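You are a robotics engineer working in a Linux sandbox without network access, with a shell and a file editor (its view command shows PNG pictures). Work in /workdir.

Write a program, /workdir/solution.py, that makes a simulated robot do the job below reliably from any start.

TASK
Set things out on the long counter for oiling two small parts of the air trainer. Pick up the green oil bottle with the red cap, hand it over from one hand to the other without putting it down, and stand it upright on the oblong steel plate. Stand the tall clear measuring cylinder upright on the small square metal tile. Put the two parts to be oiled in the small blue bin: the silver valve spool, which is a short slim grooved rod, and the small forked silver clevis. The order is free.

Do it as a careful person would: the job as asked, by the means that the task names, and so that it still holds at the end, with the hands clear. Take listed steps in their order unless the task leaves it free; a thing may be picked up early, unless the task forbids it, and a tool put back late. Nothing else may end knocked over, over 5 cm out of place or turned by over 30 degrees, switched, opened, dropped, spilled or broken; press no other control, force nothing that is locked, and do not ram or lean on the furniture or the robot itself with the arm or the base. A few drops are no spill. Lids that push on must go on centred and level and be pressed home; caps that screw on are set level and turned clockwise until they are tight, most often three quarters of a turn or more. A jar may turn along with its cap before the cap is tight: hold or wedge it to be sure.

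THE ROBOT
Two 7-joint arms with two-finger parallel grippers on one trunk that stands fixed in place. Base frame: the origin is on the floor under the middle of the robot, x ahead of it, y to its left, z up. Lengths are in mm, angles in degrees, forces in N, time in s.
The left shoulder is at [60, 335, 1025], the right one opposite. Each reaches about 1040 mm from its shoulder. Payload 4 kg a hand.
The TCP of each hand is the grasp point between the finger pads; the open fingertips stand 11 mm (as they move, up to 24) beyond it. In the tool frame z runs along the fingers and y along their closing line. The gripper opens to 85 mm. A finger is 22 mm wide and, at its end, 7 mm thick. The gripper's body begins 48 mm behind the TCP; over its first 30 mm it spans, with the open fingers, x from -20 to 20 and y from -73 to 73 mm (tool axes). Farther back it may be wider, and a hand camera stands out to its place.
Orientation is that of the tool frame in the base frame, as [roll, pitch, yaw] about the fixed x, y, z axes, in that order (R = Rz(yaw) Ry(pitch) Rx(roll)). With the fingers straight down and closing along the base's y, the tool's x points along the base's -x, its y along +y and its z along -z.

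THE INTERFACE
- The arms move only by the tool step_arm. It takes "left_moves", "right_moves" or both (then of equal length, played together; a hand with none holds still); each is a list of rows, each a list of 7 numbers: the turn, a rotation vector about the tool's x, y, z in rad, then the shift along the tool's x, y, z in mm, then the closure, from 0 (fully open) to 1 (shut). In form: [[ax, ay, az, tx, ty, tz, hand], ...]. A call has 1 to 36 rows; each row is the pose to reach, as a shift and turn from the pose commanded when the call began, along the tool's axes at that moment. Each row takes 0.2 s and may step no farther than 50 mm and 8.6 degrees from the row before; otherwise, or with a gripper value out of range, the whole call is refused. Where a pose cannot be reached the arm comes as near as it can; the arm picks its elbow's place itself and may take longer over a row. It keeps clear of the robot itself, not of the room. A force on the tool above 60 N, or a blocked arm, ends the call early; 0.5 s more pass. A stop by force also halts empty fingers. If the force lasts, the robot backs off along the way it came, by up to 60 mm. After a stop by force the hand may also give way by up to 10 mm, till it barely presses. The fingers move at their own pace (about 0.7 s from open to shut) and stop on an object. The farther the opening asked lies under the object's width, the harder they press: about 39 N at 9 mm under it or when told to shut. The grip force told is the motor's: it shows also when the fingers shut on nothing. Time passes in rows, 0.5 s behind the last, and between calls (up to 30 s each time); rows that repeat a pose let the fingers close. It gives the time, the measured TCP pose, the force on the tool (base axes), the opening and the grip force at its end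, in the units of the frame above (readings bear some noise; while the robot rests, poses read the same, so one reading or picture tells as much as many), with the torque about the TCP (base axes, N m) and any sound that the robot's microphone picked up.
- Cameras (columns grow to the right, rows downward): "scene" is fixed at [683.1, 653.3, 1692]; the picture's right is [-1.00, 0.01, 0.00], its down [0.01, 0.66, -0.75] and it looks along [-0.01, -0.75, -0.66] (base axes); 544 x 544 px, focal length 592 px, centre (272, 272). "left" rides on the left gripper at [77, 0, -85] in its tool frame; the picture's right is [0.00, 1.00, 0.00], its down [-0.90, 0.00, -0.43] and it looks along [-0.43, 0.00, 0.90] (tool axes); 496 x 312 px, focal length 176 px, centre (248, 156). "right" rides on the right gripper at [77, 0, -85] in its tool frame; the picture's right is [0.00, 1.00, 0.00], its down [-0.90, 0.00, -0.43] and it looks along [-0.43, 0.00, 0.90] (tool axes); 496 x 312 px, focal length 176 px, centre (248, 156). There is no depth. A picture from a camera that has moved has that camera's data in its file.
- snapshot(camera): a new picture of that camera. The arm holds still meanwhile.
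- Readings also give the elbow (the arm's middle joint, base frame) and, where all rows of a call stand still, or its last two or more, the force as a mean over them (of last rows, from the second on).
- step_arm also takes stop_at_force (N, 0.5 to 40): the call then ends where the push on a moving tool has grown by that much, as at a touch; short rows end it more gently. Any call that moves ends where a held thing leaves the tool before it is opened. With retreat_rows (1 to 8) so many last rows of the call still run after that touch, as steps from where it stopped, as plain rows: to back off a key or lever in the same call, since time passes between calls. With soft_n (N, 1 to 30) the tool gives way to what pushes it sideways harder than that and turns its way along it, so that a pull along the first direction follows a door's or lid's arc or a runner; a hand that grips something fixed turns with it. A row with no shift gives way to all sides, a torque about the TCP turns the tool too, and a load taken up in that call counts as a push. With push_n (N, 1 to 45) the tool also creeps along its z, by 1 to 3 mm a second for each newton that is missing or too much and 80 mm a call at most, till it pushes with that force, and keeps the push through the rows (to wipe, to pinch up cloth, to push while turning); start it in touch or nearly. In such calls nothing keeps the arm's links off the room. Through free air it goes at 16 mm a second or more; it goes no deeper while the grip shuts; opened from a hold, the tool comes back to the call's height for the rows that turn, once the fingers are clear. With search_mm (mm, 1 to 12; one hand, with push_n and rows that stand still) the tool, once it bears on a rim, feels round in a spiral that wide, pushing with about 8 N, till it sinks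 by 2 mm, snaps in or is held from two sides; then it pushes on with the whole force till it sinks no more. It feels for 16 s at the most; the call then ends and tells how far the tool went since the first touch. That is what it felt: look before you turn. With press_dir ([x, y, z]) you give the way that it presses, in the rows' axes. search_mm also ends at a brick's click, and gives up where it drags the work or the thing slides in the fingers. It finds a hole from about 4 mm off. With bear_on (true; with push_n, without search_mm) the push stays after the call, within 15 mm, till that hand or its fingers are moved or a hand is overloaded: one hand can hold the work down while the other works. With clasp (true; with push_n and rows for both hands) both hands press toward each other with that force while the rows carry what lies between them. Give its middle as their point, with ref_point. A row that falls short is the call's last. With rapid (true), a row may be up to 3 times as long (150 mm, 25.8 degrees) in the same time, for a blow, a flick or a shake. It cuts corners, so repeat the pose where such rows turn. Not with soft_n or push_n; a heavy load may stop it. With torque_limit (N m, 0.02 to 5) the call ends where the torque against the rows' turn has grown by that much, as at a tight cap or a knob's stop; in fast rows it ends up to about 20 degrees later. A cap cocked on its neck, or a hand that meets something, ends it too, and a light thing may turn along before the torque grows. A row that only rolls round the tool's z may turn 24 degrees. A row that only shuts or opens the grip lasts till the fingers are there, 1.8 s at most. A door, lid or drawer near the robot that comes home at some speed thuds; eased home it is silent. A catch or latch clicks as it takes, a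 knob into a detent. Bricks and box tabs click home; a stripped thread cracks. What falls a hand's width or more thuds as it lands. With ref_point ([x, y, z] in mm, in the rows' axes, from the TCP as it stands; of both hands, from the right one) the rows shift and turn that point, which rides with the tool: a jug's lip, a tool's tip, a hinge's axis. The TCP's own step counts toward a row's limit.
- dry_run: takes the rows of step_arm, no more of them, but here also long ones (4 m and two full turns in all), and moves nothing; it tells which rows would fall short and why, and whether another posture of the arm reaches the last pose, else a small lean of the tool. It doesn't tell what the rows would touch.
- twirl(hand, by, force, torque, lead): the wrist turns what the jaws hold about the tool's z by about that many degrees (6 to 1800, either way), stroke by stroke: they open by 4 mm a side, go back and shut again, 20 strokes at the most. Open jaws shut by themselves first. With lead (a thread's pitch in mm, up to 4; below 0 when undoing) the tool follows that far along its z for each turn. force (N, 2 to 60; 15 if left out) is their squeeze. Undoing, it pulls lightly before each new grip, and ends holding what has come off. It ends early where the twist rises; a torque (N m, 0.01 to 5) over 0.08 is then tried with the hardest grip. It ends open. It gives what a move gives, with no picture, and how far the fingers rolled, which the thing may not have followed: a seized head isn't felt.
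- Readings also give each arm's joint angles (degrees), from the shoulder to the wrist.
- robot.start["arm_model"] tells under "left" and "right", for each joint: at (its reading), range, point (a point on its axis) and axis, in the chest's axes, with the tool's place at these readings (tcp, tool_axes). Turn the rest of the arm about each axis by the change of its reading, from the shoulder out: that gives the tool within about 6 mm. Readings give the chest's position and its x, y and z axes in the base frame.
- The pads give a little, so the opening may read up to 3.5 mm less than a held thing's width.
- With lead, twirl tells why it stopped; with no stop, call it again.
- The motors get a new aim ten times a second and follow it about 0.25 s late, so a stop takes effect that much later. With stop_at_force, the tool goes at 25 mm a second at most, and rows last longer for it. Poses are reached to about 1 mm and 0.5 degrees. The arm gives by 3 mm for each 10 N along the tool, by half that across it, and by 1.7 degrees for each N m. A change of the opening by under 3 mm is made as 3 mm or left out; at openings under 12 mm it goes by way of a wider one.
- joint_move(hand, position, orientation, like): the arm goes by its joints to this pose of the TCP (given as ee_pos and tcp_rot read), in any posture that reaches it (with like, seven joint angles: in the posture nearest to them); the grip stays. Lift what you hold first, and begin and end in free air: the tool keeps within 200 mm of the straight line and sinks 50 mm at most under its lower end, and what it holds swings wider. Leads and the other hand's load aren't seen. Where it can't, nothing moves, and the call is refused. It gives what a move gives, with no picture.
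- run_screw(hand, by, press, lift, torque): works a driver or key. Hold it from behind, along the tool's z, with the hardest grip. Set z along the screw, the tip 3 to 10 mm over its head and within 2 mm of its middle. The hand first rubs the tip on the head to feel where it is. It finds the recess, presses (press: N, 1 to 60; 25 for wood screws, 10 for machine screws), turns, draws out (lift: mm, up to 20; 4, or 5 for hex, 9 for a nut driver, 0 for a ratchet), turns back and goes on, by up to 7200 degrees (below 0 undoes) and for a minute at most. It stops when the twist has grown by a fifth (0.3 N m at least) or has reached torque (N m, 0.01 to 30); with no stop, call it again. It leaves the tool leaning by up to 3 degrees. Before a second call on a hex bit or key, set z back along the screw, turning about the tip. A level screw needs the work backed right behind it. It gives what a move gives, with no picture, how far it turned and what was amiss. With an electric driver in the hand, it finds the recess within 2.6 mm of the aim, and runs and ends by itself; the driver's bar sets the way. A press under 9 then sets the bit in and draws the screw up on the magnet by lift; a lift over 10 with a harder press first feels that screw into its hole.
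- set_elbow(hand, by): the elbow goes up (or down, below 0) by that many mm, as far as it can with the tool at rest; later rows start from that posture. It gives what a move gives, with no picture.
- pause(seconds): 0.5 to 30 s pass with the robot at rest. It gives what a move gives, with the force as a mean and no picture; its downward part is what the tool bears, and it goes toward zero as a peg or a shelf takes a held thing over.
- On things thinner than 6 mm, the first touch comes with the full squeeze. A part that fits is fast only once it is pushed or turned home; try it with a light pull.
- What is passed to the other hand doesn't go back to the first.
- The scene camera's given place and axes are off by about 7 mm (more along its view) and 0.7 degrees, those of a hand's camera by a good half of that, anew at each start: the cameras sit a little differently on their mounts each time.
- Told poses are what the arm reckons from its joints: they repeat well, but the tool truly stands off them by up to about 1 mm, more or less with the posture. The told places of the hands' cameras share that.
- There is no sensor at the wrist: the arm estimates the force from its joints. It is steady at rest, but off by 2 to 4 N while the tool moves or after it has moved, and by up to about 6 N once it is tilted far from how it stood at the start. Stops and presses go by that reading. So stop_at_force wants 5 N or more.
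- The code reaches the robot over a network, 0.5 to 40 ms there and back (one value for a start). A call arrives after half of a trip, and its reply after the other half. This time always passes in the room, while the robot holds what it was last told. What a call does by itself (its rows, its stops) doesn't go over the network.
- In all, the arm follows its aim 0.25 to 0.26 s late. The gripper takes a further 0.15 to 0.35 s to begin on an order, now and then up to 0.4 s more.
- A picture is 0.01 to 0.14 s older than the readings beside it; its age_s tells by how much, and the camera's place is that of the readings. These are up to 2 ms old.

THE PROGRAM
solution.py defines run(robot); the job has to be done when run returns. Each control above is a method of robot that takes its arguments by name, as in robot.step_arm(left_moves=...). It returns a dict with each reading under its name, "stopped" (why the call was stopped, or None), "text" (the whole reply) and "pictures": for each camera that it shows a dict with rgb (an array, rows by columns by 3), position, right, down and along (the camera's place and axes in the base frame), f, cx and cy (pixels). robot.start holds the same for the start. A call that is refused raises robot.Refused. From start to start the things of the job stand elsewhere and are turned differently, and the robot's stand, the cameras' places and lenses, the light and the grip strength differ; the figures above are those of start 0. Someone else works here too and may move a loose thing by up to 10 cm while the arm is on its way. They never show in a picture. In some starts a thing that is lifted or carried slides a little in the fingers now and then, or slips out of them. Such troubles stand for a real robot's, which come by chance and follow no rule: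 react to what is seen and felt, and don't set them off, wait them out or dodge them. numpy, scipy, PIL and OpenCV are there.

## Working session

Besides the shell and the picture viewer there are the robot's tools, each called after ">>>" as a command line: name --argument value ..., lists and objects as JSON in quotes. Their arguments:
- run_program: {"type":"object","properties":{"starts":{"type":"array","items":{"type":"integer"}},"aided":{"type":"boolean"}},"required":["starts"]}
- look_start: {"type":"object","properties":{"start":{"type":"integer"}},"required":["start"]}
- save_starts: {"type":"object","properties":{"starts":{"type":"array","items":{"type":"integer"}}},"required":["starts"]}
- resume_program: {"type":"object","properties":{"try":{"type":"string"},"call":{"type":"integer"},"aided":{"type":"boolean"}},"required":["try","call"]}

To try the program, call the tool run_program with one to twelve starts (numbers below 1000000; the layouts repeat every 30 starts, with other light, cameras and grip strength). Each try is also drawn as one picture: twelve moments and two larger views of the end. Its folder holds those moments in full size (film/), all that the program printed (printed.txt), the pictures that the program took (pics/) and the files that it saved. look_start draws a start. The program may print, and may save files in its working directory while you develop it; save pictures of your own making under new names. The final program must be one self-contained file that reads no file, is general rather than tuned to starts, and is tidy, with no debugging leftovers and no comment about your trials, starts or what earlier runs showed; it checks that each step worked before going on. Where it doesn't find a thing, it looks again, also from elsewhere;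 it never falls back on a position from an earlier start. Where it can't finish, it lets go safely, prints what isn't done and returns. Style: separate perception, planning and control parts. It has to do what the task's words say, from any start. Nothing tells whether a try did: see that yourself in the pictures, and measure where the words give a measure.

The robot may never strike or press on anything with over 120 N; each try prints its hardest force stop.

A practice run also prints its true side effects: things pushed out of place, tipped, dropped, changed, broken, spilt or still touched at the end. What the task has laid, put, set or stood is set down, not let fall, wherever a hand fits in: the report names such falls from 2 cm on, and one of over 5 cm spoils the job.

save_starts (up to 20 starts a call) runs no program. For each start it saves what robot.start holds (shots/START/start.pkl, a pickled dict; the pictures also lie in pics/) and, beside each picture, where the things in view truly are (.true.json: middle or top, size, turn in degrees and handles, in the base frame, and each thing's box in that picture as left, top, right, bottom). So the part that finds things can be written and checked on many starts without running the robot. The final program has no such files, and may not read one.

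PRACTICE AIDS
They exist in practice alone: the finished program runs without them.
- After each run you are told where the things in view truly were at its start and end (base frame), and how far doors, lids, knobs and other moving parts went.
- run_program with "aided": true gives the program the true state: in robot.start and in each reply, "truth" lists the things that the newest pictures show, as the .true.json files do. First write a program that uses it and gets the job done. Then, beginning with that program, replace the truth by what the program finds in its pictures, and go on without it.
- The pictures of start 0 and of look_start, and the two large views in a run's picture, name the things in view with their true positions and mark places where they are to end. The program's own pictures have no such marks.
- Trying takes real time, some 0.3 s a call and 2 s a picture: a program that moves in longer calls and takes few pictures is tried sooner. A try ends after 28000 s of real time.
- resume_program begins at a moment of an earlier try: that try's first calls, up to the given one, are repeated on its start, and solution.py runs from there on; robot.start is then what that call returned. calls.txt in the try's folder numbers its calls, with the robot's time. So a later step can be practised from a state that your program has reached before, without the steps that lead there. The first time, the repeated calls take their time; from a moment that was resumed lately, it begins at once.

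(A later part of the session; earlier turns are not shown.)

>>> run_program --starts '[250,251,252,253,254,255,256,257,258,259]' --aided false

```text
start 250: the program ran to its end; ended at 405 s after 355 calls; force stops 0; side effects: none; picture: runs/052_start250/film.png
truly, at the start (base frame, mm): air tool oil can middle [794.0, -535.0, 985.0], turned -152.0 degrees; steel slide plate middle [833.0, -169.0, 906.0], turned 13.0 degrees; measuring cylinder middle [552.0, -162.0, 985.0], turned 170.0 degrees; polished metal tile middle [696.0, -79.0, 904.0], turned -93.0 degrees; valve spool middle [880.0, 270.0, 983.0], turned -90.0 degrees; bin blue top [584.0, 86.0, 903.0], turned 157.0 degrees; rod clevis middle [707.0, -318.0, 910.0], turned -28.0 degrees; parts bin middle [584.0, 86.0, 925.0], turned 157.0 degrees
truly, at the end (base frame, mm): air tool oil can middle [834.0, -171.0, 997.0], turned -47.0 degrees; steel slide plate middle [833.0, -169.0, 906.0], turned 13.0 degrees; measuring cylinder middle [694.0, -79.0, 994.0], turned -178.0 degrees; polished metal tile middle [696.0, -79.0, 904.0], turned -93.0 degrees; valve spool middle [583.0, 81.0, 911.0], turned -67.0 degrees; bin blue top [584.0, 86.0, 903.0], turned 157.0 degrees; rod clevis middle [602.0, 91.0, 913.0], turned -68.0 degrees; relay box start button middle [703.0, 530.0, 1108.0], slid to -0.0 (shut 0.0, open 5.0)
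truly, parts that move: counter reset button slides from 0 (shut) to 5 (open) mm: -0 at the start, -0 to -0 on the way, -0 at the end; relay box start button slides from 0 (shut) to 5 (open) mm: -0 at the start, -0 to -0 on the way, -0 at the end

start 251: the program ran to its end; ended at 500 s after 396 calls; force stops 0; side effects: none; picture: runs/052_start251/film.png
truly, at the start (base frame, mm): air tool oil can middle [698.0, -484.0, 985.0], turned 2.0 degrees; steel slide plate middle [888.0, 63.0, 906.0], turned 82.0 degrees; measuring cylinder middle [524.0, -334.0, 985.0], turned -85.0 degrees; polished metal tile middle [789.0, -173.0, 904.0], turned -141.0 degrees; valve spool middle [930.0, 320.0, 983.0], turned -90.0 degrees; bin blue top [662.0, 215.0, 903.0], turned -145.0 degrees; rod clevis middle [640.0, -135.0, 910.0], turned -47.0 degrees; parts bin middle [662.0, 215.0, 925.0], turned -145.0 degrees
truly, at the end (base frame, mm): air tool oil can middle [889.0, 62.0, 997.0], turned 102.0 degrees; steel slide plate middle [888.0, 63.0, 906.0], turned 82.0 degrees; measuring cylinder middle [788.0, -174.0, 994.0], turned -79.0 degrees; polished metal tile middle [789.0, -173.0, 904.0], turned -141.0 degrees; valve spool middle [644.0, 203.0, 911.0], turned -55.0 degrees; bin blue top [662.0, 215.0, 903.0], turned -145.0 degrees; rod clevis middle [674.0, 220.0, 913.0], turned -10.0 degrees
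truly, parts that move: counter reset button slides from 0 (shut) to 5 (open) mm: -0 at the start, -0 to -0 on the way, -0 at the end; relay box stop button slides from 0 (shut) to 5 (open) mm: -0 at the start, -0 to -0 on the way, -0 at the end; relay box start button slides from 0 (shut) to 5 (open) mm: -0 at the start, -0 to -0 on the way, -0 at the end; fourth cupboard right door turns from 0 (shut) to 100 (open) degrees: 0 at the start, 0 to 0 on the way, 0 at the end
Planning anew: the left hand has no hold of the clevis.
Planning anew: the clevis isn't where it was.
Planning anew: the clevis isn't seen from close by.

start 252: the program ran to its end; ended at 361 s after 314 calls; force stops 0; side effects: none; picture: runs/052_start252/film.png
truly, at the start (base frame, mm): air tool oil can middle [489.0, -401.0, 985.0], turned -20.0 degrees; steel slide plate middle [835.0, -37.0, 906.0], turned 141.0 degrees; measuring cylinder middle [508.0, -97.0, 985.0], turned -42.0 degrees; polished metal tile middle [681.0, 25.0, 904.0], turned 70.0 degrees; valve spool middle [780.0, 208.0, 983.0], turned -90.0 degrees; bin blue top [480.0, 157.0, 903.0], turned -37.0 degrees; rod clevis middle [660.0, -238.0, 910.0], turned -73.0 degrees; parts bin middle [480.0, 157.0, 925.0], turned -37.0 degrees
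truly, at the end (base frame, mm): air tool oil can middle [836.0, -36.0, 997.0], turned -61.0 degrees; steel slide plate middle [835.0, -37.0, 906.0], turned 141.0 degrees; measuring cylinder middle [679.0, 25.0, 994.0], turned -1.0 degrees; polished metal tile middle [681.0, 25.0, 904.0], turned 70.0 degrees; valve spool middle [467.0, 136.0, 911.0], turned -36.0 degrees; bin blue top [480.0, 157.0, 903.0], turned -37.0 degrees; rod clevis middle [486.0, 170.0, 913.0], turned -81.0 degrees; counter reset button middle [703.0, 470.0, 1108.0], slid to -0.0 (shut 0.0, open 5.0); relay box stop button middle [703.0, 525.0, 1108.0], slid to -0.0 (shut 0.0, open 5.0); parts bin middle [480.0, 157.0, 925.0], turned -37.0 degrees; relay box start button middle [703.0, 580.0, 1108.0], slid to -0.0 (shut 0.0, open 5.0)
truly, parts that move: counter reset button slides from 0 (shut) to 5 (open) mm: -0 at the start, -0 to -0 on the way, -0 at the end; relay box stop button slides from 0 (shut) to 5 (open) mm: -0 at the start, -0 to -0 on the way, -0 at the end; relay box start button slides from 0 (shut) to 5 (open) mm: -0 at the start, -0 to -0 on the way, -0 at the end; fourth cupboard left door turns from 0 (shut) to 100 (open) degrees: 0 at the start, 0 to 0 on the way, 0 at the end

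start 253: the program ran to its end; ended at 384 s after 366 calls; force stops 0; side effects: none; picture: runs/052_start253/film.png
truly, at the start (base frame, mm): air tool oil can middle [643.0, -292.0, 985.0], turned -6.0 degrees; steel slide plate middle [746.0, -81.0, 906.0], turned -19.0 degrees; measuring cylinder middle [556.0, -356.0, 985.0], turned 174.0 degrees; polished metal tile middle [843.0, 55.0, 904.0], turned 162.0 degrees; valve spool middle [905.0, 320.0, 983.0], turned -90.0 degrees; bin blue top [456.0, 120.0, 903.0], turned 0.0 degrees; rod clevis middle [465.0, -18.0, 910.0], turned -83.0 degrees; parts bin middle [456.0, 120.0, 925.0], turned 0.0 degrees
truly, at the end (base frame, mm): air tool oil can middle [745.0, -83.0, 997.0], turned -159.0 degrees; steel slide plate middle [746.0, -81.0, 906.0], turned -19.0 degrees; measuring cylinder middle [840.0, 56.0, 994.0], turned -179.0 degrees; polished metal tile middle [843.0, 55.0, 904.0], turned 162.0 degrees; valve spool middle [446.0, 108.0, 911.0], turned -47.0 degrees; bin blue top [456.0, 120.0, 903.0], turned 0.0 degrees; rod clevis middle [466.0, 130.0, 913.0], turned -46.0 degrees; counter reset button middle [703.0, 470.0, 1108.0], slid to -0.0 (shut 0.0, open 5.0); relay box stop button middle [703.0, 525.0, 1108.0], slid to -0.0 (shut 0.0, open 5.0); relay box start button middle [703.0, 580.0, 1108.0], slid to -0.0 (shut 0.0, open 5.0); parts bin middle [456.0, 120.0, 925.0], turned 0.0 degrees
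truly, parts that move: counter reset button slides from 0 (shut) to 5 (open) mm: -0 at the start, -0 to -0 on the way, -0 at the end; relay box stop button slides from 0 (shut) to 5 (open) mm: -0 at the start, -0 to -0 on the way, -0 at the end; relay box start button slides from 0 (shut) to 5 (open) mm: -0 at the start, -0 to -0 on the way, -0 at the end; drop weight latch handle turns from 0 (shut) to 90 (open) degrees: 0 at the start, 0 to 0 on the way, 0 at the end; fourth cupboard left door turns from 0 (shut) to 100 (open) degrees: 0 at the start, 0 to 0 on the way, 0 at the end; relay box power switch turns from 0 (shut) to 90 (open) degrees: 0 at the start, 0 to 0 on the way, 0 at the end; air trainer valve lever turns from -28 (shut) to 28 (open) degrees: -28 at the start, -28 to -28 on the way, -28 at the end
Trying again: the left hand meets something on the way down with the bottle.
Trying again: the left hand meets something on the way down with the bottle.

start 254: the program ran to its end; ended at 392 s after 320 calls; force stops 0; side effects: none; picture: runs/052_start254/film.png
truly, at the start (base frame, mm): air tool oil can middle [460.0, -188.0, 985.0], turned 24.0 degrees; steel slide plate middle [866.0, -238.0, 906.0], turned 68.0 degrees; measuring cylinder middle [680.0, -330.0, 985.0], turned -34.0 degrees; polished metal tile middle [834.0, 30.0, 904.0], turned 14.0 degrees; valve spool middle [728.0, 320.0, 983.0], turned -90.0 degrees; bin blue top [660.0, 150.0, 903.0], turned -28.0 degrees; rod clevis middle [518.0, 106.0, 910.0], turned 81.0 degrees; parts bin middle [660.0, 150.0, 925.0], turned -27.0 degrees
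truly, at the end (base frame, mm): air tool oil can middle [867.0, -239.0, 997.0], turned -48.0 degrees; steel slide plate middle [866.0, -238.0, 906.0], turned 68.0 degrees; measuring cylinder middle [834.0, 30.0, 994.0], turned -31.0 degrees; polished metal tile middle [834.0, 30.0, 904.0], turned 14.0 degrees; valve spool middle [651.0, 127.0, 911.0], turned -26.0 degrees; bin blue top [661.0, 149.0, 903.0], turned -27.0 degrees; rod clevis middle [673.0, 160.0, 913.0], turned 18.0 degrees; counter reset button middle [703.0, 470.0, 1108.0], slid to -0.0 (shut 0.0, open 5.0); relay box stop button middle [703.0, 525.0, 1108.0], slid to -0.0 (shut 0.0, open 5.0); relay box start button middle [703.0, 580.0, 1108.0], slid to -0.0 (shut 0.0, open 5.0)
truly, parts that move: counter reset button slides from 0 (shut) to 5 (open) mm: -0 at the start, -0 to -0 on the way, -0 at the end; relay box stop button slides from 0 (shut) to 5 (open) mm: -0 at the start, -0 to -0 on the way, -0 at the end; relay box start button slides from 0 (shut) to 5 (open) mm: -0 at the start, -0 to -0 on the way, -0 at the end; fourth cupboard left door turns from 0 (shut) to 100 (open) degrees: 0 at the start, 0 to 0 on the way, 0 at the end

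start 255: the program ran to its end; ended at 339 s after 285 calls; force stops 0; side effects: none; picture: runs/052_start255/film.png
truly, at the start (base frame, mm): air tool oil can middle [659.0, -400.0, 985.0], turned -89.0 degrees; steel slide plate middle [855.0, -279.0, 906.0], turned 135.0 degrees; measuring cylinder middle [696.0, -232.0, 985.0], turned -45.0 degrees; polished metal tile middle [537.0, 51.0, 904.0], turned 13.0 degrees; valve spool middle [780.0, 191.0, 983.0], turned -90.0 degrees; bin blue top [775.0, 25.0, 903.0], turned 27.0 degrees; rod clevis middle [543.0, -206.0, 910.0], turned 133.0 degrees
truly, at the end (base frame, mm): air tool oil can middle [856.0, -279.0, 997.0], turned -162.0 degrees; steel slide plate middle [855.0, -279.0, 906.0], turned 135.0 degrees; measuring cylinder middle [537.0, 51.0, 994.0], turned -45.0 degrees; polished metal tile middle [537.0, 51.0, 904.0], turned 13.0 degrees; valve spool middle [764.0, 19.0, 911.0], turned -62.0 degrees; bin blue top [775.0, 25.0, 903.0], turned 27.0 degrees; rod clevis middle [794.0, 33.0, 913.0], turned 117.0 degrees; counter reset button middle [703.0, 420.0, 1108.0], slid to -0.0 (shut 0.0, open 5.0); relay box stop button middle [703.0, 475.0, 1108.0], slid to -0.0 (shut 0.0, open 5.0); relay box start button middle [703.0, 530.0, 1108.0], slid to -0.0 (shut 0.0, open 5.0); relay box power switch middle [709.0, 610.0, 1148.0], turned to 0.0 degrees (shut 0.0, open 90.0)
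truly, parts that move: counter reset button slides from 0 (shut) to 5 (open) mm: -0 at the start, -0 to -0 on the way, -0 at the end; relay box stop button slides from 0 (shut) to 5 (open) mm: -0 at the start, -0 to -0 on the way, -0 at the end; relay box power switch turns from 0 (shut) to 90 (open) degrees: 0 at the start, 0 to 0 on the way, 0 at the end; relay box start button slides from 0 (shut) to 5 (open) mm: -0 at the start, -0 to -0 on the way, -0 at the end; fourth cupboard right door turns from 0 (shut) to 100 (open) degrees: 0 at the start, 0 to 0 on the way, 0 at the end

start 256: the program ran to its end; ended at 400 s after 327 calls; force stops 0; side effects: none; picture: runs/052_start256/film.png
truly, at the start (base frame, mm): air tool oil can middle [456.0, -273.0, 985.0], turned 18.0 degrees; steel slide plate middle [888.0, -71.0, 906.0], turned -132.0 degrees; measuring cylinder middle [628.0, -194.0, 985.0], turned 55.0 degrees; polished metal tile middle [512.0, 59.0, 904.0], turned -62.0 degrees; valve spool middle [780.0, 324.0, 983.0], turned -90.0 degrees; bin blue top [577.0, 267.0, 903.0], turned -163.0 degrees; rod clevis middle [688.0, 81.0, 910.0], turned 107.0 degrees; parts bin middle [577.0, 267.0, 925.0], turned -163.0 degrees
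truly, at the end (base frame, mm): air tool oil can middle [888.0, -72.0, 997.0], turned -58.0 degrees; steel slide plate middle [888.0, -71.0, 906.0], turned -132.0 degrees; measuring cylinder middle [513.0, 59.0, 994.0], turned 29.0 degrees; polished metal tile middle [512.0, 59.0, 904.0], turned -62.0 degrees; valve spool middle [572.0, 284.0, 911.0], turned -163.0 degrees; bin blue top [577.0, 267.0, 903.0], turned -163.0 degrees; rod clevis middle [585.0, 252.0, 913.0], turned 152.0 degrees; counter reset button middle [703.0, 520.0, 1108.0], slid to -0.0 (shut 0.0, open 5.0); parts bin middle [577.0, 267.0, 925.0], turned -163.0 degrees; relay box stop button middle [703.0, 575.0, 1108.0], slid to -0.0 (shut 0.0, open 5.0); relay box start button middle [703.0, 630.0, 1108.0], slid to -0.0 (shut 0.0, open 5.0)
truly, parts that move: counter reset button slides from 0 (shut) to 5 (open) mm: -0 at the start, -0 to -0 on the way, -0 at the end; relay box stop button slides from 0 (shut) to 5 (open) mm: -0 at the start, -0 to -0 on the way, -0 at the end; relay box start button slides from 0 (shut) to 5 (open) mm: -0 at the start, -0 to -0 on the way, -0 at the end; air motor lever turns from -28 (shut) to 28 (open) degrees: 0 at the start, 0 to 0 on the way, 0 at the end; fourth cupboard left door turns from 0 (shut) to 100 (open) degrees: 0 at the start, 0 to 0 on the way, 0 at the end; relay box power switch turns from 0 (shut) to 90 (open) degrees: 0 at the start, 0 to 0 on the way, 0 at the end; air trainer valve lever turns from -28 (shut) to 28 (open) degrees: -28 at the start, -28 to -28 on the way, -28 at the end

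start 257: the program ran to its end; ended at 596 s after 417 calls; force stops 0; side effects: none; picture: runs/052_start257/film.png
truly, at the start (base frame, mm): air tool oil can middle [878.0, -279.0, 985.0], turned -65.0 degrees; steel slide plate middle [894.0, 74.0, 906.0], turned 151.0 degrees; measuring cylinder middle [639.0, -152.0, 985.0], turned 99.0 degrees; polished metal tile middle [665.0, -61.0, 904.0], turned -68.0 degrees; valve spool middle [820.0, 370.0, 983.0], turned -90.0 degrees; bin blue top [461.0, 68.0, 903.0], turned 75.0 degrees; rod clevis middle [647.0, 66.0, 910.0], turned -88.0 degrees; parts bin middle [461.0, 68.0, 925.0], turned 75.0 degrees
truly, at the end (base frame, mm): air tool oil can middle [892.0, 80.0, 997.0], turned 23.0 degrees; steel slide plate middle [894.0, 74.0, 906.0], turned 151.0 degrees; measuring cylinder middle [665.0, -57.0, 994.0], turned 98.0 degrees; polished metal tile middle [665.0, -59.0, 904.0], turned -69.0 degrees; valve spool middle [791.0, 350.0, 983.0], turned -82.0 degrees; bin blue top [447.0, 69.0, 903.0], turned 78.0 degrees; rod clevis middle [452.0, 55.0, 913.0], turned -58.0 degrees; counter reset button middle [703.0, 520.0, 1108.0], slid to -0.0 (shut 0.0, open 5.0); relay box stop button middle [703.0, 575.0, 1108.0], slid to -0.0 (shut 0.0, open 5.0); relay box start button middle [703.0, 630.0, 1108.0], slid to -0.0 (shut 0.0, open 5.0); parts bin middle [447.0, 69.0, 925.0], turned 78.0 degrees
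truly, parts that move: counter reset button slides from 0 (shut) to 5 (open) mm: -0 at the start, -0 to -0 on the way, -0 at the end; relay box stop button slides from 0 (shut) to 5 (open) mm: -0 at the start, -0 to -0 on the way, -0 at the end; relay box start button slides from 0 (shut) to 5 (open) mm: -0 at the start, -0 to -0 on the way, -0 at the end; shock absorber rod slides from 0 (shut) to 23 (open) mm: -0 at the start, -0 to -0 on the way, -0 at the end; relay box power switch turns from 0 (shut) to 90 (open) degrees: 0 at the start, 0 to 0 on the way, 0 at the end; air trainer valve lever turns from -28 (shut) to 28 (open) degrees: -28 at the start, -28 to -28 on the way, -28 at the end
Planning anew: the bin has moved, so the clevis may hang lower than reckoned.
Planning anew: the left hand has no hold of the spool.
Planning anew: the spool isn't where it was.
Planning anew: the left hand has missed its grip with the spool.
Not done: the spool isn't known to be set out on or in the bin.

start 258: the program ran to its end; ended at 451 s after 364 calls; force stops 0; side effects: none; picture: runs/052_start258/film.png
truly, at the start (base frame, mm): air tool oil can middle [738.0, -332.0, 985.0], turned 131.0 degrees; steel slide plate middle [649.0, -72.0, 906.0], turned 49.0 degrees; measuring cylinder middle [564.0, -379.0, 985.0], turned -175.0 degrees; polished metal tile middle [800.0, -47.0, 904.0], turned 161.0 degrees; valve spool middle [701.0, 270.0, 983.0], turned -90.0 degrees; bin blue top [577.0, 103.0, 903.0], turned 42.0 degrees; rod clevis middle [564.0, -189.0, 910.0], turned 107.0 degrees; parts bin middle [577.0, 103.0, 925.0], turned 42.0 degrees
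truly, at the end (base frame, mm): air tool oil can middle [650.0, -74.0, 997.0], turned 105.0 degrees; steel slide plate middle [649.0, -72.0, 906.0], turned 49.0 degrees; measuring cylinder middle [801.0, -49.0, 994.0], turned -178.0 degrees; polished metal tile middle [800.0, -47.0, 904.0], turned 161.0 degrees; valve spool middle [560.0, 85.0, 911.0], turned -48.0 degrees; bin blue top [578.0, 102.0, 903.0], turned 42.0 degrees; rod clevis middle [579.0, 112.0, 913.0], turned 177.0 degrees; counter reset button middle [703.0, 420.0, 1108.0], slid to -0.0 (shut 0.0, open 5.0); relay box stop button middle [703.0, 475.0, 1108.0], slid to -0.0 (shut 0.0, open 5.0); relay box start button middle [703.0, 530.0, 1108.0], slid to -0.0 (shut 0.0, open 5.0)
truly, parts that move: counter reset button slides from 0 (shut) to 5 (open) mm: -0 at the start, -0 to -0 on the way, -0 at the end; relay box stop button slides from 0 (shut) to 5 (open) mm: -0 at the start, -0 to -0 on the way, -0 at the end; relay box start button slides from 0 (shut) to 5 (open) mm: -0 at the start, -0 to -0 on the way, -0 at the end; fourth cupboard left door turns from 0 (shut) to 100 (open) degrees: 0 at the start, 0 to 0 on the way, 0 at the end; air trainer valve lever turns from -28 (shut) to 28 (open) degrees: -28 at the start, -28 to -28 on the way, -28 at the end
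Planning anew: the clevis isn't where it was.
Planning anew: the left hand has no hold of the spool.

start 259: the program ran to its end; ended at 351 s after 304 calls; force stops 0; side effects: none; picture: runs/052_start259/film.png
truly, at the start (base frame, mm): air tool oil can middle [475.0, -435.0, 985.0], turned -52.0 degrees; steel slide plate middle [739.0, -118.0, 906.0], turned -175.0 degrees; measuring cylinder middle [710.0, -371.0, 985.0], turned -71.0 degrees; polished metal tile middle [750.0, 71.0, 904.0], turned -46.0 degrees; valve spool middle [780.0, 268.0, 983.0], turned -90.0 degrees; bin blue top [554.0, -71.0, 903.0], turned -86.0 degrees; rod clevis middle [581.0, -305.0, 910.0], turned 169.0 degrees; parts bin middle [554.0, -71.0, 925.0], turned -86.0 degrees; power supply box middle [776.0, 268.0, 937.0], turned -98.0 degrees
truly, at the end (base frame, mm): air tool oil can middle [740.0, -118.0, 997.0], turned -34.0 degrees; steel slide plate middle [739.0, -118.0, 906.0], turned -175.0 degrees; measuring cylinder middle [750.0, 72.0, 994.0], turned -67.0 degrees; polished metal tile middle [750.0, 71.0, 904.0], turned -46.0 degrees; valve spool middle [553.0, -55.0, 911.0], turned -178.0 degrees; bin blue top [554.0, -71.0, 903.0], turned -86.0 degrees; rod clevis middle [560.0, -87.0, 913.0], turned 139.0 degrees; counter reset button middle [703.0, 470.0, 1108.0], slid to -0.0 (shut 0.0, open 5.0); relay box stop button middle [703.0, 525.0, 1108.0], slid to -0.0 (shut 0.0, open 5.0); relay box start button middle [703.0, 580.0, 1108.0], slid to -0.0 (shut 0.0, open 5.0)
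truly, parts that move: counter reset button slides from 0 (shut) to 5 (open) mm: -0 at the start, -0 to -0 on the way, -0 at the end; relay box stop button slides from 0 (shut) to 5 (open) mm: -0 at the start, -0 to -0 on the way, -0 at the end; relay box start button slides from 0 (shut) to 5 (open) mm: -0 at the start, -0 to -0 on the way, -0 at the end; fourth cupboard right door turns from 0 (shut) to 100 (open) degrees: 0 at the start, 0 to 0 on the way, 0 at the end; air motor lever turns from -28 (shut) to 28 (open) degrees: 0 at the start, 0 to 0 on the way, 0 at the end
```

```bash
cd /workdir; cmp solution.py dev/final_v4.py && echo same; ls runs | tail -15; ls runs/052_start257; cat runs/052_start257/printed.txt; wc -l dev/parts/*
```

```text
same
051_start242
051_start243
051_start245
051_start248
051_start249
052_start250
052_start251
052_start252
052_start253
052_start254
052_start255
052_start256
052_start257
052_start258
052_start259
calls.txt
film
film.png
pics
printed.txt
solution.py
Planning anew: the bin has moved, so the clevis may hang lower than reckoned.
Planning anew: the left hand has no hold of the spool.
Planning anew: the spool isn't where it was.
Planning anew: the left hand has missed its grip with the spool.
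Not done: the spool isn't known to be set out on or in the bin.
   183 dev/parts/00_head.py
   290 dev/parts/10_perception.py
   193 dev/parts/15_search.py
   151 dev/parts/17_world.py
   883 dev/parts/20_planning.py
   487 dev/parts/30_control.py
    73 dev/parts/90_truth.py
     6 dev/parts/91_survey.py
    13 dev/parts/92_lean.py
  2279 total
```

```bash
cd /workdir; cat dev/parts/17_world.py
```

```text
# --------------------------------------------------------------------------
# Perception: keeping track of the things
# --------------------------------------------------------------------------

MOVED_AT_MOST = 135.0
WELL_SHOWN = 50.0
CLOSE_BY = 350.0
LEAST_SLIDE = 10.0
LEAST_LEAN = 2.5
MOST_SWING = 30.0
LEAST_PUSH = 6.0
SLIGHT_SHIFT = 3.5
BYSTANDERS = ("supply", "valve")


def clearly_better(new, old):
    """Whether a fit beats another; the farther off it is, the better it has to match."""
    distance = min(length(new.thing.centre - old.thing.centre), 90)
    return new.score > (1.1 + distance / 100) * max(old.score, 0) + 0.02


def swung_fit(matcher, vessel, tcp, closing_line):
    """The best fit of a vessel that has slid between the pads and swung about their closing line."""
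    shifts = np.array([vessel.axis, np.cross(vessel.axis, closing_line)])
    offsets = vessel.centre - tcp + grid(np.arange(-88.0, 17, 4), np.arange(-12, 13, 3)).reshape(-1, 2) @ shifts
    turns = turn_about(closing_line, np.arange(-MOST_SWING, MOST_SWING + 1, 2))
    centres = tcp + np.concatenate([offsets @ turn.T for turn in turns])
    axes = np.repeat(turns @ vessel.axis, len(offsets), 0)
    scores, fits = matcher.rate(centres, axes, matcher.coarse)[0], []
    for _ in range(CANDIDATES):
        i = scores.argmax()
        fits.append(matcher.refine(centres[i], axes[i], shifts, closing_line))
        scores[length(centres - centres[i]) + vessel.size.max() / 2 * length(axes - axes[i]) < 10] = 0
    return max(fits, key=lambda fit: fit.score)


def seen_in_hand(vessel, tcp, closing_line, views, things):
    """A held vessel as the views show it: it may have slid down between the pads, or come to lean."""
    def slid(fit):
        return (vessel.centre - fit.thing.centre) @ vessel.axis > LEAST_SLIDE

    showing_through = things.values() if vessel.name == "cylinder" else ()
    matcher = Matcher(vessel, [view.without_outlines(showing_through) for view in views], {}, "hand")
    shifts = np.array([vessel.axis, np.cross(vessel.axis, closing_line)])
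    fits = [matcher.refine(vessel.centre - slide * vessel.axis, vessel.axis, shifts, vessel.axis)
            for slide in range(0, 91, 6)]
    swung = swung_fit(matcher, vessel, tcp, closing_line)
    leans = np.degrees(length(swung.thing.axis - vessel.axis)) > LEAST_LEAN
    if leans and swung.sure and swung.score > 1.35 * max(fit.score for fit in fits):
        return swung.thing
    fit = max(fits, key=lambda fit: fit.score / (1.15 if slid(fit) else 1))
    return fit.thing if slid(fit) and fit.score > 0.6 * SURE[vessel.name] else vessel


class World:
    """What the pictures have shown of the things and of the cameras; the backdrop is the start's scene view."""

    def __init__(self, backdrop):
        self.backdrop = backdrop
        self.mounts = {}
        self.things = {}
        self.first_places = {}
        self.gone = {}
        self.refuted = []

    def view(self, camera, picture, balls):
        view = View(camera, picture, balls)
        view.remount(self.mounts.get(camera, np.zeros(6)))
        return view

    def best_real(self, fits):
        """The best fit, but rather not one at a place where a close look has shown nothing."""
        def refuted(thing):
            return any(ghost.name == thing.name and length(ghost.centre - thing.centre) < 15 for ghost in self.refuted)

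        return max(fits, key=lambda fit: (fit.sure and not refuted(fit.thing), fit.weight), default=Fit())

    def find(self, names, views):
        """Searches the whole counter for things; the first views also tell how the cameras are mounted."""
        self.mounts = self.mounts or calibrate(views)
        self.backdrop.remount(self.mounts["scene"])
        for name in names:
            others = {other: thing for other, thing in self.things.items() if other != name}
            fit = Fit()
            for guess in postures(name):
                if fit.weight < 1.2 * SURE[name]:
                    fit = self.best_real([*search(guess, views, others), *filter(None, [fit])])
            if fit.sure:
                self.things[name] = fit.thing
                self.first_places.setdefault(name, fit.thing.centre)

    def fit_at_start(self, thing, views, others):
        """A pose's fit in the backdrop, if that has it in view and the scene camera has the main say now."""
        scene, *hands = views
        then, now, by_hands = (Matcher(thing, some, others, support_of(thing, self.things)).fit(thing)
                               for some in ([self.backdrop.masked_like(scene)], [scene], hands))
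        return then if by_hands.shown < now.shown < 1.4 * then.shown else Fit()

    def screened(self, thing, views, others):
        """Whether a thing was just as hard to see when it stood there at the start: something may hide it."""
        unmoved = length(thing.centre - self.first_places[thing.name]) < 2 * LEAST_PUSH
        then = unmoved and self.fit_at_start(thing, views, others)
        return bool(then) and not then.sure

    def look_alike(self, fit, views, others):
        """Whether a fit's pose matched about as well at the start, so that nothing has come there."""
        return self.fit_at_start(fit.thing, views, others).score > 0.75 * fit.score

    def follow(self, name, views, loads):
        """Keeps a thing where it was, unless the views show it better close by or plainly elsewhere."""
        thing, others = self.things[name], {**self.things, **loads}
        matcher = Matcher(thing, views, others, support_of(thing, self.things))
        old, new = matcher.fit(thing), matcher.refine(thing.centre, thing.axis)
        occupied = matcher.occupied(thing)
        traces = new.score > 0.5 * SURE[name] or occupied or matcher.outlined(thing)
        self.gone[name] = old.shown > WELL_SHOWN and not traces and not self.screened(thing, views, others)
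        close = matcher.shown_within(CLOSE_BY, new.thing) > 3 * WELL_SHOWN
        sharper = close and clearly_better(new, old) and name not in ("bin", *BYSTANDERS)
        shifted = old.score < 0.7 * new.score and length(new.thing.centre - thing.centre) > LEAST_PUSH
        pushed = name == "bin" and shifted and new.weight > SURE[name]
        if new.sure and (sharper or pushed):
            self.things[name] = new.thing
        faint = new.score < (0.5 if occupied and not close else 1.3) * SURE[name]
        if old.shown > WELL_SHOWN and (faint or pushed):
            fits = search(thing, views, others, MOVED_AT_MOST)
            found = self.best_real(fit for fit in fits if fit.thing.foot < thing.foot + 1)
            needed = 2.0 if occupied else 0.75 if self.gone[name] else 1.1
            plain = (found.weight if name == "bin" else found.score) > needed * SURE[name]
            if plain and clearly_better(found, new) and not self.look_alike(found, views, others):
                self.things[name], self.gone[name] = found.thing, False

    def update(self, views, loads, heeded):
        """Follows all things; tells whether the heeded one has shifted at all, or another more than slightly."""
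        before = dict(self.things)
        for name in SIZES:
            if name in self.things:
                self.follow(name, views, loads)
        return any(length(self.things[name].centre - thing.centre) > SLIGHT_SHIFT * (name != heeded)
                   for name, thing in before.items())

    def forget(self, name):
        if name in self.things:
            self.refuted.append(self.things.pop(name))

    def confirm(self, name):
        """Forgets a thing if the last look has shown its place without it; tells whether it is still known."""
        if self.gone.get(name):
            self.forget(name)
        return name in self.things
```

```bash
cd /workdir; cat dev/parts/30_control.py
```

```text
# --------------------------------------------------------------------------
# Control: the arms
# --------------------------------------------------------------------------

SQUEEZE = 11.0
SLACK_GRIP = 5.0
TOUCH_FORCE = 6.0
BUMP_FORCE = 12.0
MOST_ROWS = 36
REFUSED = "was refused a move"


class Setback(Exception):
    """A step didn't work out; the job gets the hands free, looks again and plans anew."""


class PoorHold(Setback):
    """A load sits so badly in the hand that it has to be put down and taken again."""


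class Body:
    """The two arms: their readings, their loads and their elementary moves."""

    def __init__(self, robot):
        self.robot = robot
        self.reading = robot.start
        chest = np.array(robot.start["chest position"])
        self.arms = {hand: Arm(robot.start["arm_model"][hand], chest) for hand in HANDS}
        self.closure = dict.fromkeys(HANDS, 0.0)
        self.held = dict.fromkeys(HANDS)

    def joints(self, hand):
        return np.array(self.reading[f"{hand}_joint angles"])

    def opening(self, hand):
        return min(self.reading[f"{hand}_opening"], FULL_OPENING)

    def tool(self, hand):
        axes = Rotation.from_euler("xyz", self.reading[f"{hand}_tcp_rot"], degrees=True).as_matrix()
        return np.array(self.reading[f"{hand}_ee_pos"]), axes

    def pose(self, hand):
        return pose_of(*self.tool(hand))

    def load(self, hand):
        return self.held[hand].thing_at(*self.tool(hand))

    def balls(self, hand, loaded=True):
        load = self.held[hand] if loaded else None
        return np.vstack(self.arms[hand].balls(self.joints(hand), self.opening(hand), load))

    def silhouette(self):
        """The balls of both arms without their loads."""
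        return np.vstack([self.balls(hand, loaded=False) for hand in HANDS])

    def feels(self, hand, grip):
        """Whether the fingers stand as they do round that grip's thing. A small part won't stay in a slack grip."""
        slack = grip.name in PARTS and self.reading[f"{hand}_grasp_force"] < SLACK_GRIP
        return -6 < self.opening(hand) - grip.width < 5 and not slack

    def call(self, control, **arguments):
        """Runs a control and gives the reason why it stopped early, if it did."""
        try:
            self.reading = control(**arguments)
        except self.robot.Refused as refusal:
            return f"{REFUSED}: {refusal}"
        return self.reading["stopped"]

    def glide_through(self, hand, poses, feel=None):
        """Moves the tool through poses, one a row; with feel, only until it meets that force."""
        for first in range(0, len(poses), MOST_ROWS):
            some, (position, axes) = poses[first:first + MOST_ROWS], self.tool(hand)
            turns = Rotation.from_matrix(axes.T @ tool_axes(some[:, 3], some[:, 4])).as_rotvec()
            rows = np.column_stack([turns, (some[:, :3] - position) @ axes, np.full(len(some), self.closure[hand])])
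            options = {"stop_at_force": feel} if feel else {}
            stopped = self.call(self.robot.step_arm, **{f"{hand}_moves": rows.tolist()}, **options)
            if stopped:
                return stopped
        return None

    def glide(self, hand, pose, step=12.0, feel=None):
        start = self.pose(hand)
        return self.glide_through(hand, between(start, start + pose_change(start, pose), step), feel)

    def swing(self, hand, leg):
        angles = Rotation.from_matrix(leg.axes).as_euler("xyz", degrees=True)
        return self.call(self.robot.joint_move, hand=hand, position=leg.position.tolist(),
                         orientation=angles.tolist(), like=leg.joints.tolist())

    def set_opening(self, hand, opening):
        closure = float(np.clip(1 - opening / FULL_OPENING, 0, 1))
        if closure != self.closure[hand]:
            self.closure[hand] = closure
            self.call(self.robot.step_arm, **{f"{hand}_moves": [[0, 0, 0, 0, 0, 0, closure]] * 3})


# --------------------------------------------------------------------------
# Control: the job
# --------------------------------------------------------------------------

LOOKOUTS = (
    {"left": ((430, 150, 1250, 0, 65), (670, 130, 1220, -8, 55), (560, 10, 1210, -65, 62)),
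     "right": ((430, -430, 1250, 0, 65), (620, -470, 1230, -10, 50), (580, -230, 1210, 65, 62))},
    {"left": ((470, 260, 1150, -20, 75), (770, 200, 1150, -5, 55), (700, -40, 1150, -30, 55)),
     "right": ((450, -150, 1150, 25, 75), (760, -300, 1150, 0, 55), (560, -600, 1150, -25, 70))},
)
MOST_ROUNDS = 30
MOST_STAGES = 45
MOST_LEGS = 15
TRIES = 3
DEEPEST_SINK = 60.0
POSTURE_TOLERANCE = 15.0


class Job:
    """Does the four transfers, looking before, during and after each step."""

    def __init__(self, robot):
        self.body = Body(robot)
        self.world = World(View("scene", robot.start["pictures"]["scene"], self.body.silhouette()))
        self.giver = None
        self.keeper = None
        self.failures = []
        self.ways_out = {}
        self.second_thoughts = 2

    @property
    def planner(self):
        return Planner(self.body.arms, self.world.things, self.giver, self.keeper, self.failures)

    def space(self, hand, blind=False):
        return Space(self.body.arms[hand], self.world.things, self.body.balls(OTHER[hand]), blind)

    # Looking

    def snap(self, camera):
        picture = self.body.robot.snapshot(camera=camera)["pictures"][camera]
        return self.world.view(camera, picture, self.body.silhouette())

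    def look(self, heeded=None):
        """Brings the things and the loads up to date, and tells whether a plan has to be made anew."""
        body, views = self.body, [self.snap(camera) for camera in CAMERAS]
        changed, loads = False, {}
        for hand, grip in body.held.items():
            if grip:
                loads[grip.name] = load = body.load(hand)
                if grip.name in PROFILES:
                    position, axes = body.tool(hand)
                    loads[grip.name] = seen = seen_in_hand(load, position, axes[:, 1], views, self.world.things)
                    if seen is not load:
                        body.held[hand], changed = grip.seen_as(seen, position, axes), True
        return self.world.update(views, loads, heeded) or changed

    def survey(self):
        """Looks from several places for the things that aren't known, and from others if that isn't enough."""
        views = []
        for lookouts in LOOKOUTS:
            missing = [name for name in SIZES if name not in self.world.things]
            if not missing:
                return
            for hand in HANDS if self.world.things else ():
                with suppress(Setback):
                    self.park(hand)
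            for hand in HANDS:
                self.body.set_opening(hand, FULL_OPENING)
                for pose in (*lookouts[hand], PARKED[hand]):
                    with suppress(Setback):
                        self.travel(hand, np.array(pose, float), blind=True)
                        views.append(self.snap(hand))
            views.append(self.snap("scene"))
            doubted = BYSTANDERS if lookouts is LOOKOUTS[-1] else ()
            self.world.find([name for name in SIZES if name in (*missing, *doubted)], views)

    # Moving

    def check(self, hand, stopped=None):
        """Raises a setback if a hand has lost its load or a move was cut short."""
        for holder, grip in self.body.held.items():
            if grip and not self.body.feels(holder, grip):
                self.body.held[holder] = None
                opening = FULL_OPENING if grip.name in PROFILES else grip.width + BIN_PLAY
                self.ways_out.setdefault(holder, (opening, raised(self.body.pose(holder), 130)))
                raise Setback(f"the {holder} hand has no hold of the {grip.name}")
        if stopped:
            raise Setback(f"the {hand} hand {stopped}")

    def travel(self, hand, pose, blind=False, watch=None):
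        """Takes an empty hand to a pose through free air; calls watch at the halts on the way."""
        body, barred, legs = self.body, [], []
        for _ in range(MOST_LEGS):
            legs = legs or self.space(hand, blind).legs(body.joints(hand), pose, body.opening(hand), barred, watch)
            if not legs:
                break
            leg = legs.pop(0)
            stopped = body.swing(hand, leg)
            if stopped and stopped.startswith(REFUSED):
                barred, legs = [*barred, leg.bound_for], []
                continue
            self.check(hand, stopped)
            if not legs:
                return
            if watch and watch():
                legs = []
        raise Setback(f"the {hand} hand has no free way")

    def park(self, hand):
        if length(pose_change(self.body.pose(hand), PARKED[hand])) > 10:
            self.travel(hand, PARKED[hand])

    def withdraw(self, hand):
        """Opens a hand and takes it out by the way that was noted for it."""
        if hand in self.ways_out:
            opening, pose = self.ways_out.pop(hand)
            self.body.held[hand] = None
            self.body.set_opening(hand, opening)
            if self.body.glide(hand, pose):
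                self.body.glide(hand, pose, 4.0, BUMP_FORCE)

    def way(self, hand, aim, support):
        """The choice of aim that the load can be hauled to, and the poses on the way there."""
        grip, start = self.body.held[hand], self.body.pose(hand)
        for _ in range(2 * TRIES):
            choice = (support is None or support in self.world.things) and aim(grip, start)
            if not choice:
                break
            goal = grip.hovering(choice.pose)
            on_the_way_down = np.array([*goal[:2], np.clip(start[2], choice.pose[2], goal[2]), *goal[3:]])
            if length(pose_change(start, on_the_way_down)) < 4:
                return choice, ()
            poses = self.space(hand).haul(self.body.joints(hand), start, goal, grip, support)
            if poses is not None:
                return choice, poses
            self.failures.append((hand, choice.pose))
        raise Setback(f"the {hand} hand has no free way for the {grip.name}")

    def carry(self, hand, aim, support=None, fussy=True):
        """Takes a load in stages to just over the pose that aim chooses, and gives that choice."""
        body, poses = self.body, None
        for _ in range(MOST_STAGES):
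            if self.look(support) or poses is None:
                if fussy and body.held[hand].precarious:
                    raise PoorHold(f"the load has slid too far in the {hand} hand")
                choice, poses = self.way(hand, aim, support)
            if not len(poses):
                if support and not self.world.confirm(support):
                    raise Setback(f"the {support} isn't seen from close by")
                return choice
            stage, poses = np.split(poses, [self.space(hand).stage(poses, choice.grip)])
            expected = body.arms[hand].follow(body.joints(hand), stage[None])[0, -1]
            self.check(hand, body.glide_through(hand, stage))
            if length((body.pose(hand) - stage[-1])[:3]) > 10:
                self.fail(choice, "falls short")
            if abs(body.joints(hand) - expected).max() > POSTURE_TOLERANCE:
                poses = None
        raise Setback(f"the {hand} hand doesn't get there")

    def fail(self, choice, how):
        self.failures.append((choice.hand, choice.pose))
        raise Setback(f"the {choice.hand} hand {how} with the {choice.grip.name}")

    # Skills

    def grasp(self, choice, locate):
        """Comes up to a thing, correcting by what locate gives after each look, and shuts the fingers on it."""
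        body, hand, grip = self.body, choice.hand, choice.grip
        planned, door = locate(), backed_off(choice.pose, APPROACH)

        def aim():
            thing = locate()
            turn = 0 if thing.standing else wrap(thing.yaw - planned.yaw, 180)
            if length(thing.centre - planned.centre) > 9 or abs(turn) > 12:
                raise Setback(f"the {grip.name} isn't where it was")
            return grip.poses(thing.centre, choice.pose[3] + turn, choice.pose[4])

        def watch():
            changed = self.look()
            aim()
            return changed

        body.set_opening(hand, grip.opening)
        try:
            self.travel(hand, door, watch=watch)
        except Setback:
            self.failures.append((hand, choice.pose))
            raise
        for distance in (35, 0):
            self.look()
            pose = backed_off(aim(), distance)
            if grip.name in self.world.things and not self.world.confirm(grip.name):
                raise Setback(f"the {grip.name} isn't seen from close by")
            self.ways_out[hand] = grip.opening, door
            body.glide(hand, pose, 8.0, BUMP_FORCE)
            self.check(hand)
            if length((body.pose(hand) - pose)[:3]) > 4:
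                self.fail(choice, "can't get at its place")
        body.set_opening(hand, grip.width + 5)
        body.set_opening(hand, grip.width - SQUEEZE)
        if not body.feels(hand, grip):
            if body.opening(hand) < grip.width - SQUEEZE + 3:
                self.world.forget(grip.name)
            self.fail(choice, "has missed its grip")
        body.held[hand] = grip.holding(locate().centre, *body.tool(hand))

    def pick_up(self, choice):
        hand, name = choice.hand, choice.grip.name
        self.park(OTHER[hand])
        self.grasp(choice, lambda: self.world.things[name])
        draw = self.planner.draw(hand, self.world.things[name])
        del self.world.things[name], self.ways_out[hand]
        pose = self.body.pose(hand) + draw
        if length(draw) > 0:
            self.check(hand, self.body.glide(hand, pose, 4.0))
        self.check(hand, self.body.glide(hand, raised(pose, choice.grip.lift), 7.0))

    def hand_over(self, take):
        """The giver offers the bottle over the counter, and lets go once the other hand holds it."""
        body, giver, receiver = self.body, take.hand, OTHER[take.hand]
        self.giver = giver
        meeting = self.planner.meeting(take, body.pose(giver))
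        if not meeting:
            self.fail(take, "finds no place to meet the other")
        self.carry(giver, lambda grip, _: meeting.adapted_to(grip))
        choice = self.planner.take_over(receiver, body.held[giver], body.load(giver), body.balls(giver, loaded=False))
        if not choice:
            self.fail(meeting, "leaves the other no room")
        self.grasp(choice, lambda: body.load(giver))
        del self.ways_out[receiver]
        self.ways_out[giver] = FULL_OPENING, backed_off(body.pose(giver), APPROACH)
        self.withdraw(giver)
        self.check(receiver)
        self.look()
        if body.load(receiver).foot < COUNTER + 3:
            raise Setback("the bottle has sunk onto the counter")
        self.keeper = receiver

    def set_down(self, choice):
        """Sinks a load until it rests, lets go and backs off."""
        body, hand, pose = self.body, choice.hand, choice.pose.copy()
        surface = pose[2] - choice.grip.hang(pose[4])
        for _ in range(TRIES):
            before = body.pose(hand)[2]
            if before < pose[2] + 12 or not body.glide(hand, raised(pose, 11), 4.0, TOUCH_FORCE):
                body.glide(hand, raised(pose, -DEEPEST_SINK), 1.0, TOUCH_FORCE)
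            self.check(hand)
            height = body.pose(hand)[2]
            if height > pose[2] + 4:
                self.look()
                if abs(body.held[hand].upright_pitch - pose[4]) > LEAST_LEAN:
                    raise Setback(f"the {choice.grip.name} has come to lean in the {hand} hand")
                pose[2] = surface + body.held[hand].hang(pose[4])
            borne_again = height > before - 1.5
            if height < pose[2] + (LEAST_SLIDE + 3 if borne_again else 4):
                return self.release(hand, surface, choice.grip.opening, backed_off(body.pose(hand), APPROACH))
        return self.fail(choice, "meets something on the way down")

    def release(self, hand, surface, opening, way_out):
        load = self.body.load(hand)
        self.ways_out[hand] = opening, way_out
        self.withdraw(hand)
        self.world.things[load.name] = come_to_rest(load, surface)
        self.look()
        self.world.confirm(load.name)

    def stand_on_goal(self, hand):
        goal = GOALS[self.body.held[hand].name]
        self.set_down(self.carry(hand, lambda grip, start: self.planner.onto_goal(hand, grip, start[3]), goal))

    def lay_in_bin(self, hand):
        body, box = self.body, self.world.things.get("bin")

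        def aim(grip, start):
            centre = body.load(hand).centre
            if self.world.things["bin"] is not box and self.world.things["bin"].gap_to(centre) > -10:
                body.held[hand] = grip.holding(centre - LEAST_SLIDE * UP, *body.tool(hand))
                raise PoorHold(f"the bin has moved, so the {grip.name} may hang lower than reckoned")
            return self.planner.into_bin(hand, grip, start[3])

        choice = self.carry(hand, aim, "bin")
        body.glide(hand, raised(choice.pose, -1), 3.0, TOUCH_FORCE)
        self.check(hand)
        floor = self.world.things["bin"].seat
        if body.pose(hand)[2] > max(choice.pose[2] + 4, floor + choice.grip.hang(choice.pose[4]) + 17):
            body.glide(hand, choice.grip.hovering(choice.pose), 8.0)
            self.fail(choice, "meets something in the bin")
        self.release(hand, floor, choice.grip.width + BIN_PLAY, raised(choice.pose, OVER_BIN))

    def put_aside(self, hand, place=None):
        """Leaves a load on bare counter: at a place, or as near as can be."""
        def aim(grip, start):
            planner = self.planner
            return planner.stand(hand, grip, place, start[3]) if place else planner.put_aside(hand, grip, start)

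        self.set_down(self.carry(hand, aim, fussy=False))

    def insist(self, hand, action, *arguments):
        """Does something with a load, and again after a setback while the hand still holds it."""
        for tries_left in reversed(range(TRIES)):
            try:
                return action(*arguments)
            except Setback as setback:
                if isinstance(setback, PoorHold) or not (tries_left and self.body.held[hand]):
                    raise
                print(f"Trying again: {setback}.")
                self.withdraw(OTHER[hand])

    def transfer(self, choice):
        hand, name = choice.hand, choice.grip.name
        self.pick_up(choice)
        if choice.aside:
            return self.put_aside(hand, choice.aside if choice.aside.standing else None)
        if choice.leave.hand != hand:
            self.insist(hand, self.hand_over, choice)
            self.park(hand)
            hand = OTHER[hand]
        return self.insist(hand, self.lay_in_bin if name in PARTS else self.stand_on_goal, hand)

    # The whole

    def undone(self):
        things = self.world.things
        return [name for name in GOALS if not in_place(name, things) or (name == "bottle" and not self.keeper)]

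    def get_free(self):
        """Leaves any load in a safe place and takes both hands out from among the things."""
        for hand in list(self.ways_out):
            self.withdraw(hand)
        for hand in HANDS:
            if self.body.held[hand]:
                try:
                    self.park(OTHER[hand])
                    self.insist(hand, self.put_aside, hand)
                except Setback:
                    self.let_down(hand)

    def let_down(self, hand):
        """Sinks a load straight down until it meets something, and lets go there."""
        body = self.body
        if body.held[hand]:
            pose = body.pose(hand)
            pose[2] = COUNTER + body.held[hand].hang(pose[4]) - 10
            body.glide(hand, pose, 2.0, TOUCH_FORCE)
            self.ways_out[hand] = body.held[hand].opening, backed_off(body.pose(hand), APPROACH)
        self.withdraw(hand)

    def round(self):
        """Does the next open step, or checks the result; tells whether there is nothing left to do."""
        if any(name not in self.world.things for name in (*GOALS, *GOALS.values())):
            self.survey()
        names = [name for name in self.undone() if {name, GOALS[name]} <= set(self.world.things)]
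        choice = names and self.planner.next_take(names)
        if choice:
            self.transfer(choice)
            return False
        undone = self.undone()
        for hand in HANDS:
            self.park(hand)
        self.look()
        for name in GOALS:
            self.world.confirm(name)
        if undone and self.second_thoughts:
            self.second_thoughts -= 1
            for name in undone:
                self.world.forget(name)
            return False
        return self.undone() == undone

    def do(self):
        for _ in range(MOST_ROUNDS):
            try:
                if self.round():
                    break
            except Setback as setback:
                print(f"Planning anew: {setback}.")
                self.get_free()
                self.look()


def run(robot):
    job = Job(robot)
    try:
        job.do()
    except Exception as error:
        print(f"Giving up: {error!r}.")
        for hand in HANDS:
            job.let_down(hand)
    for name in job.undone():
        print(f"Not done: the {name} isn't known to be set out on or in the {GOALS[name]}.")
```

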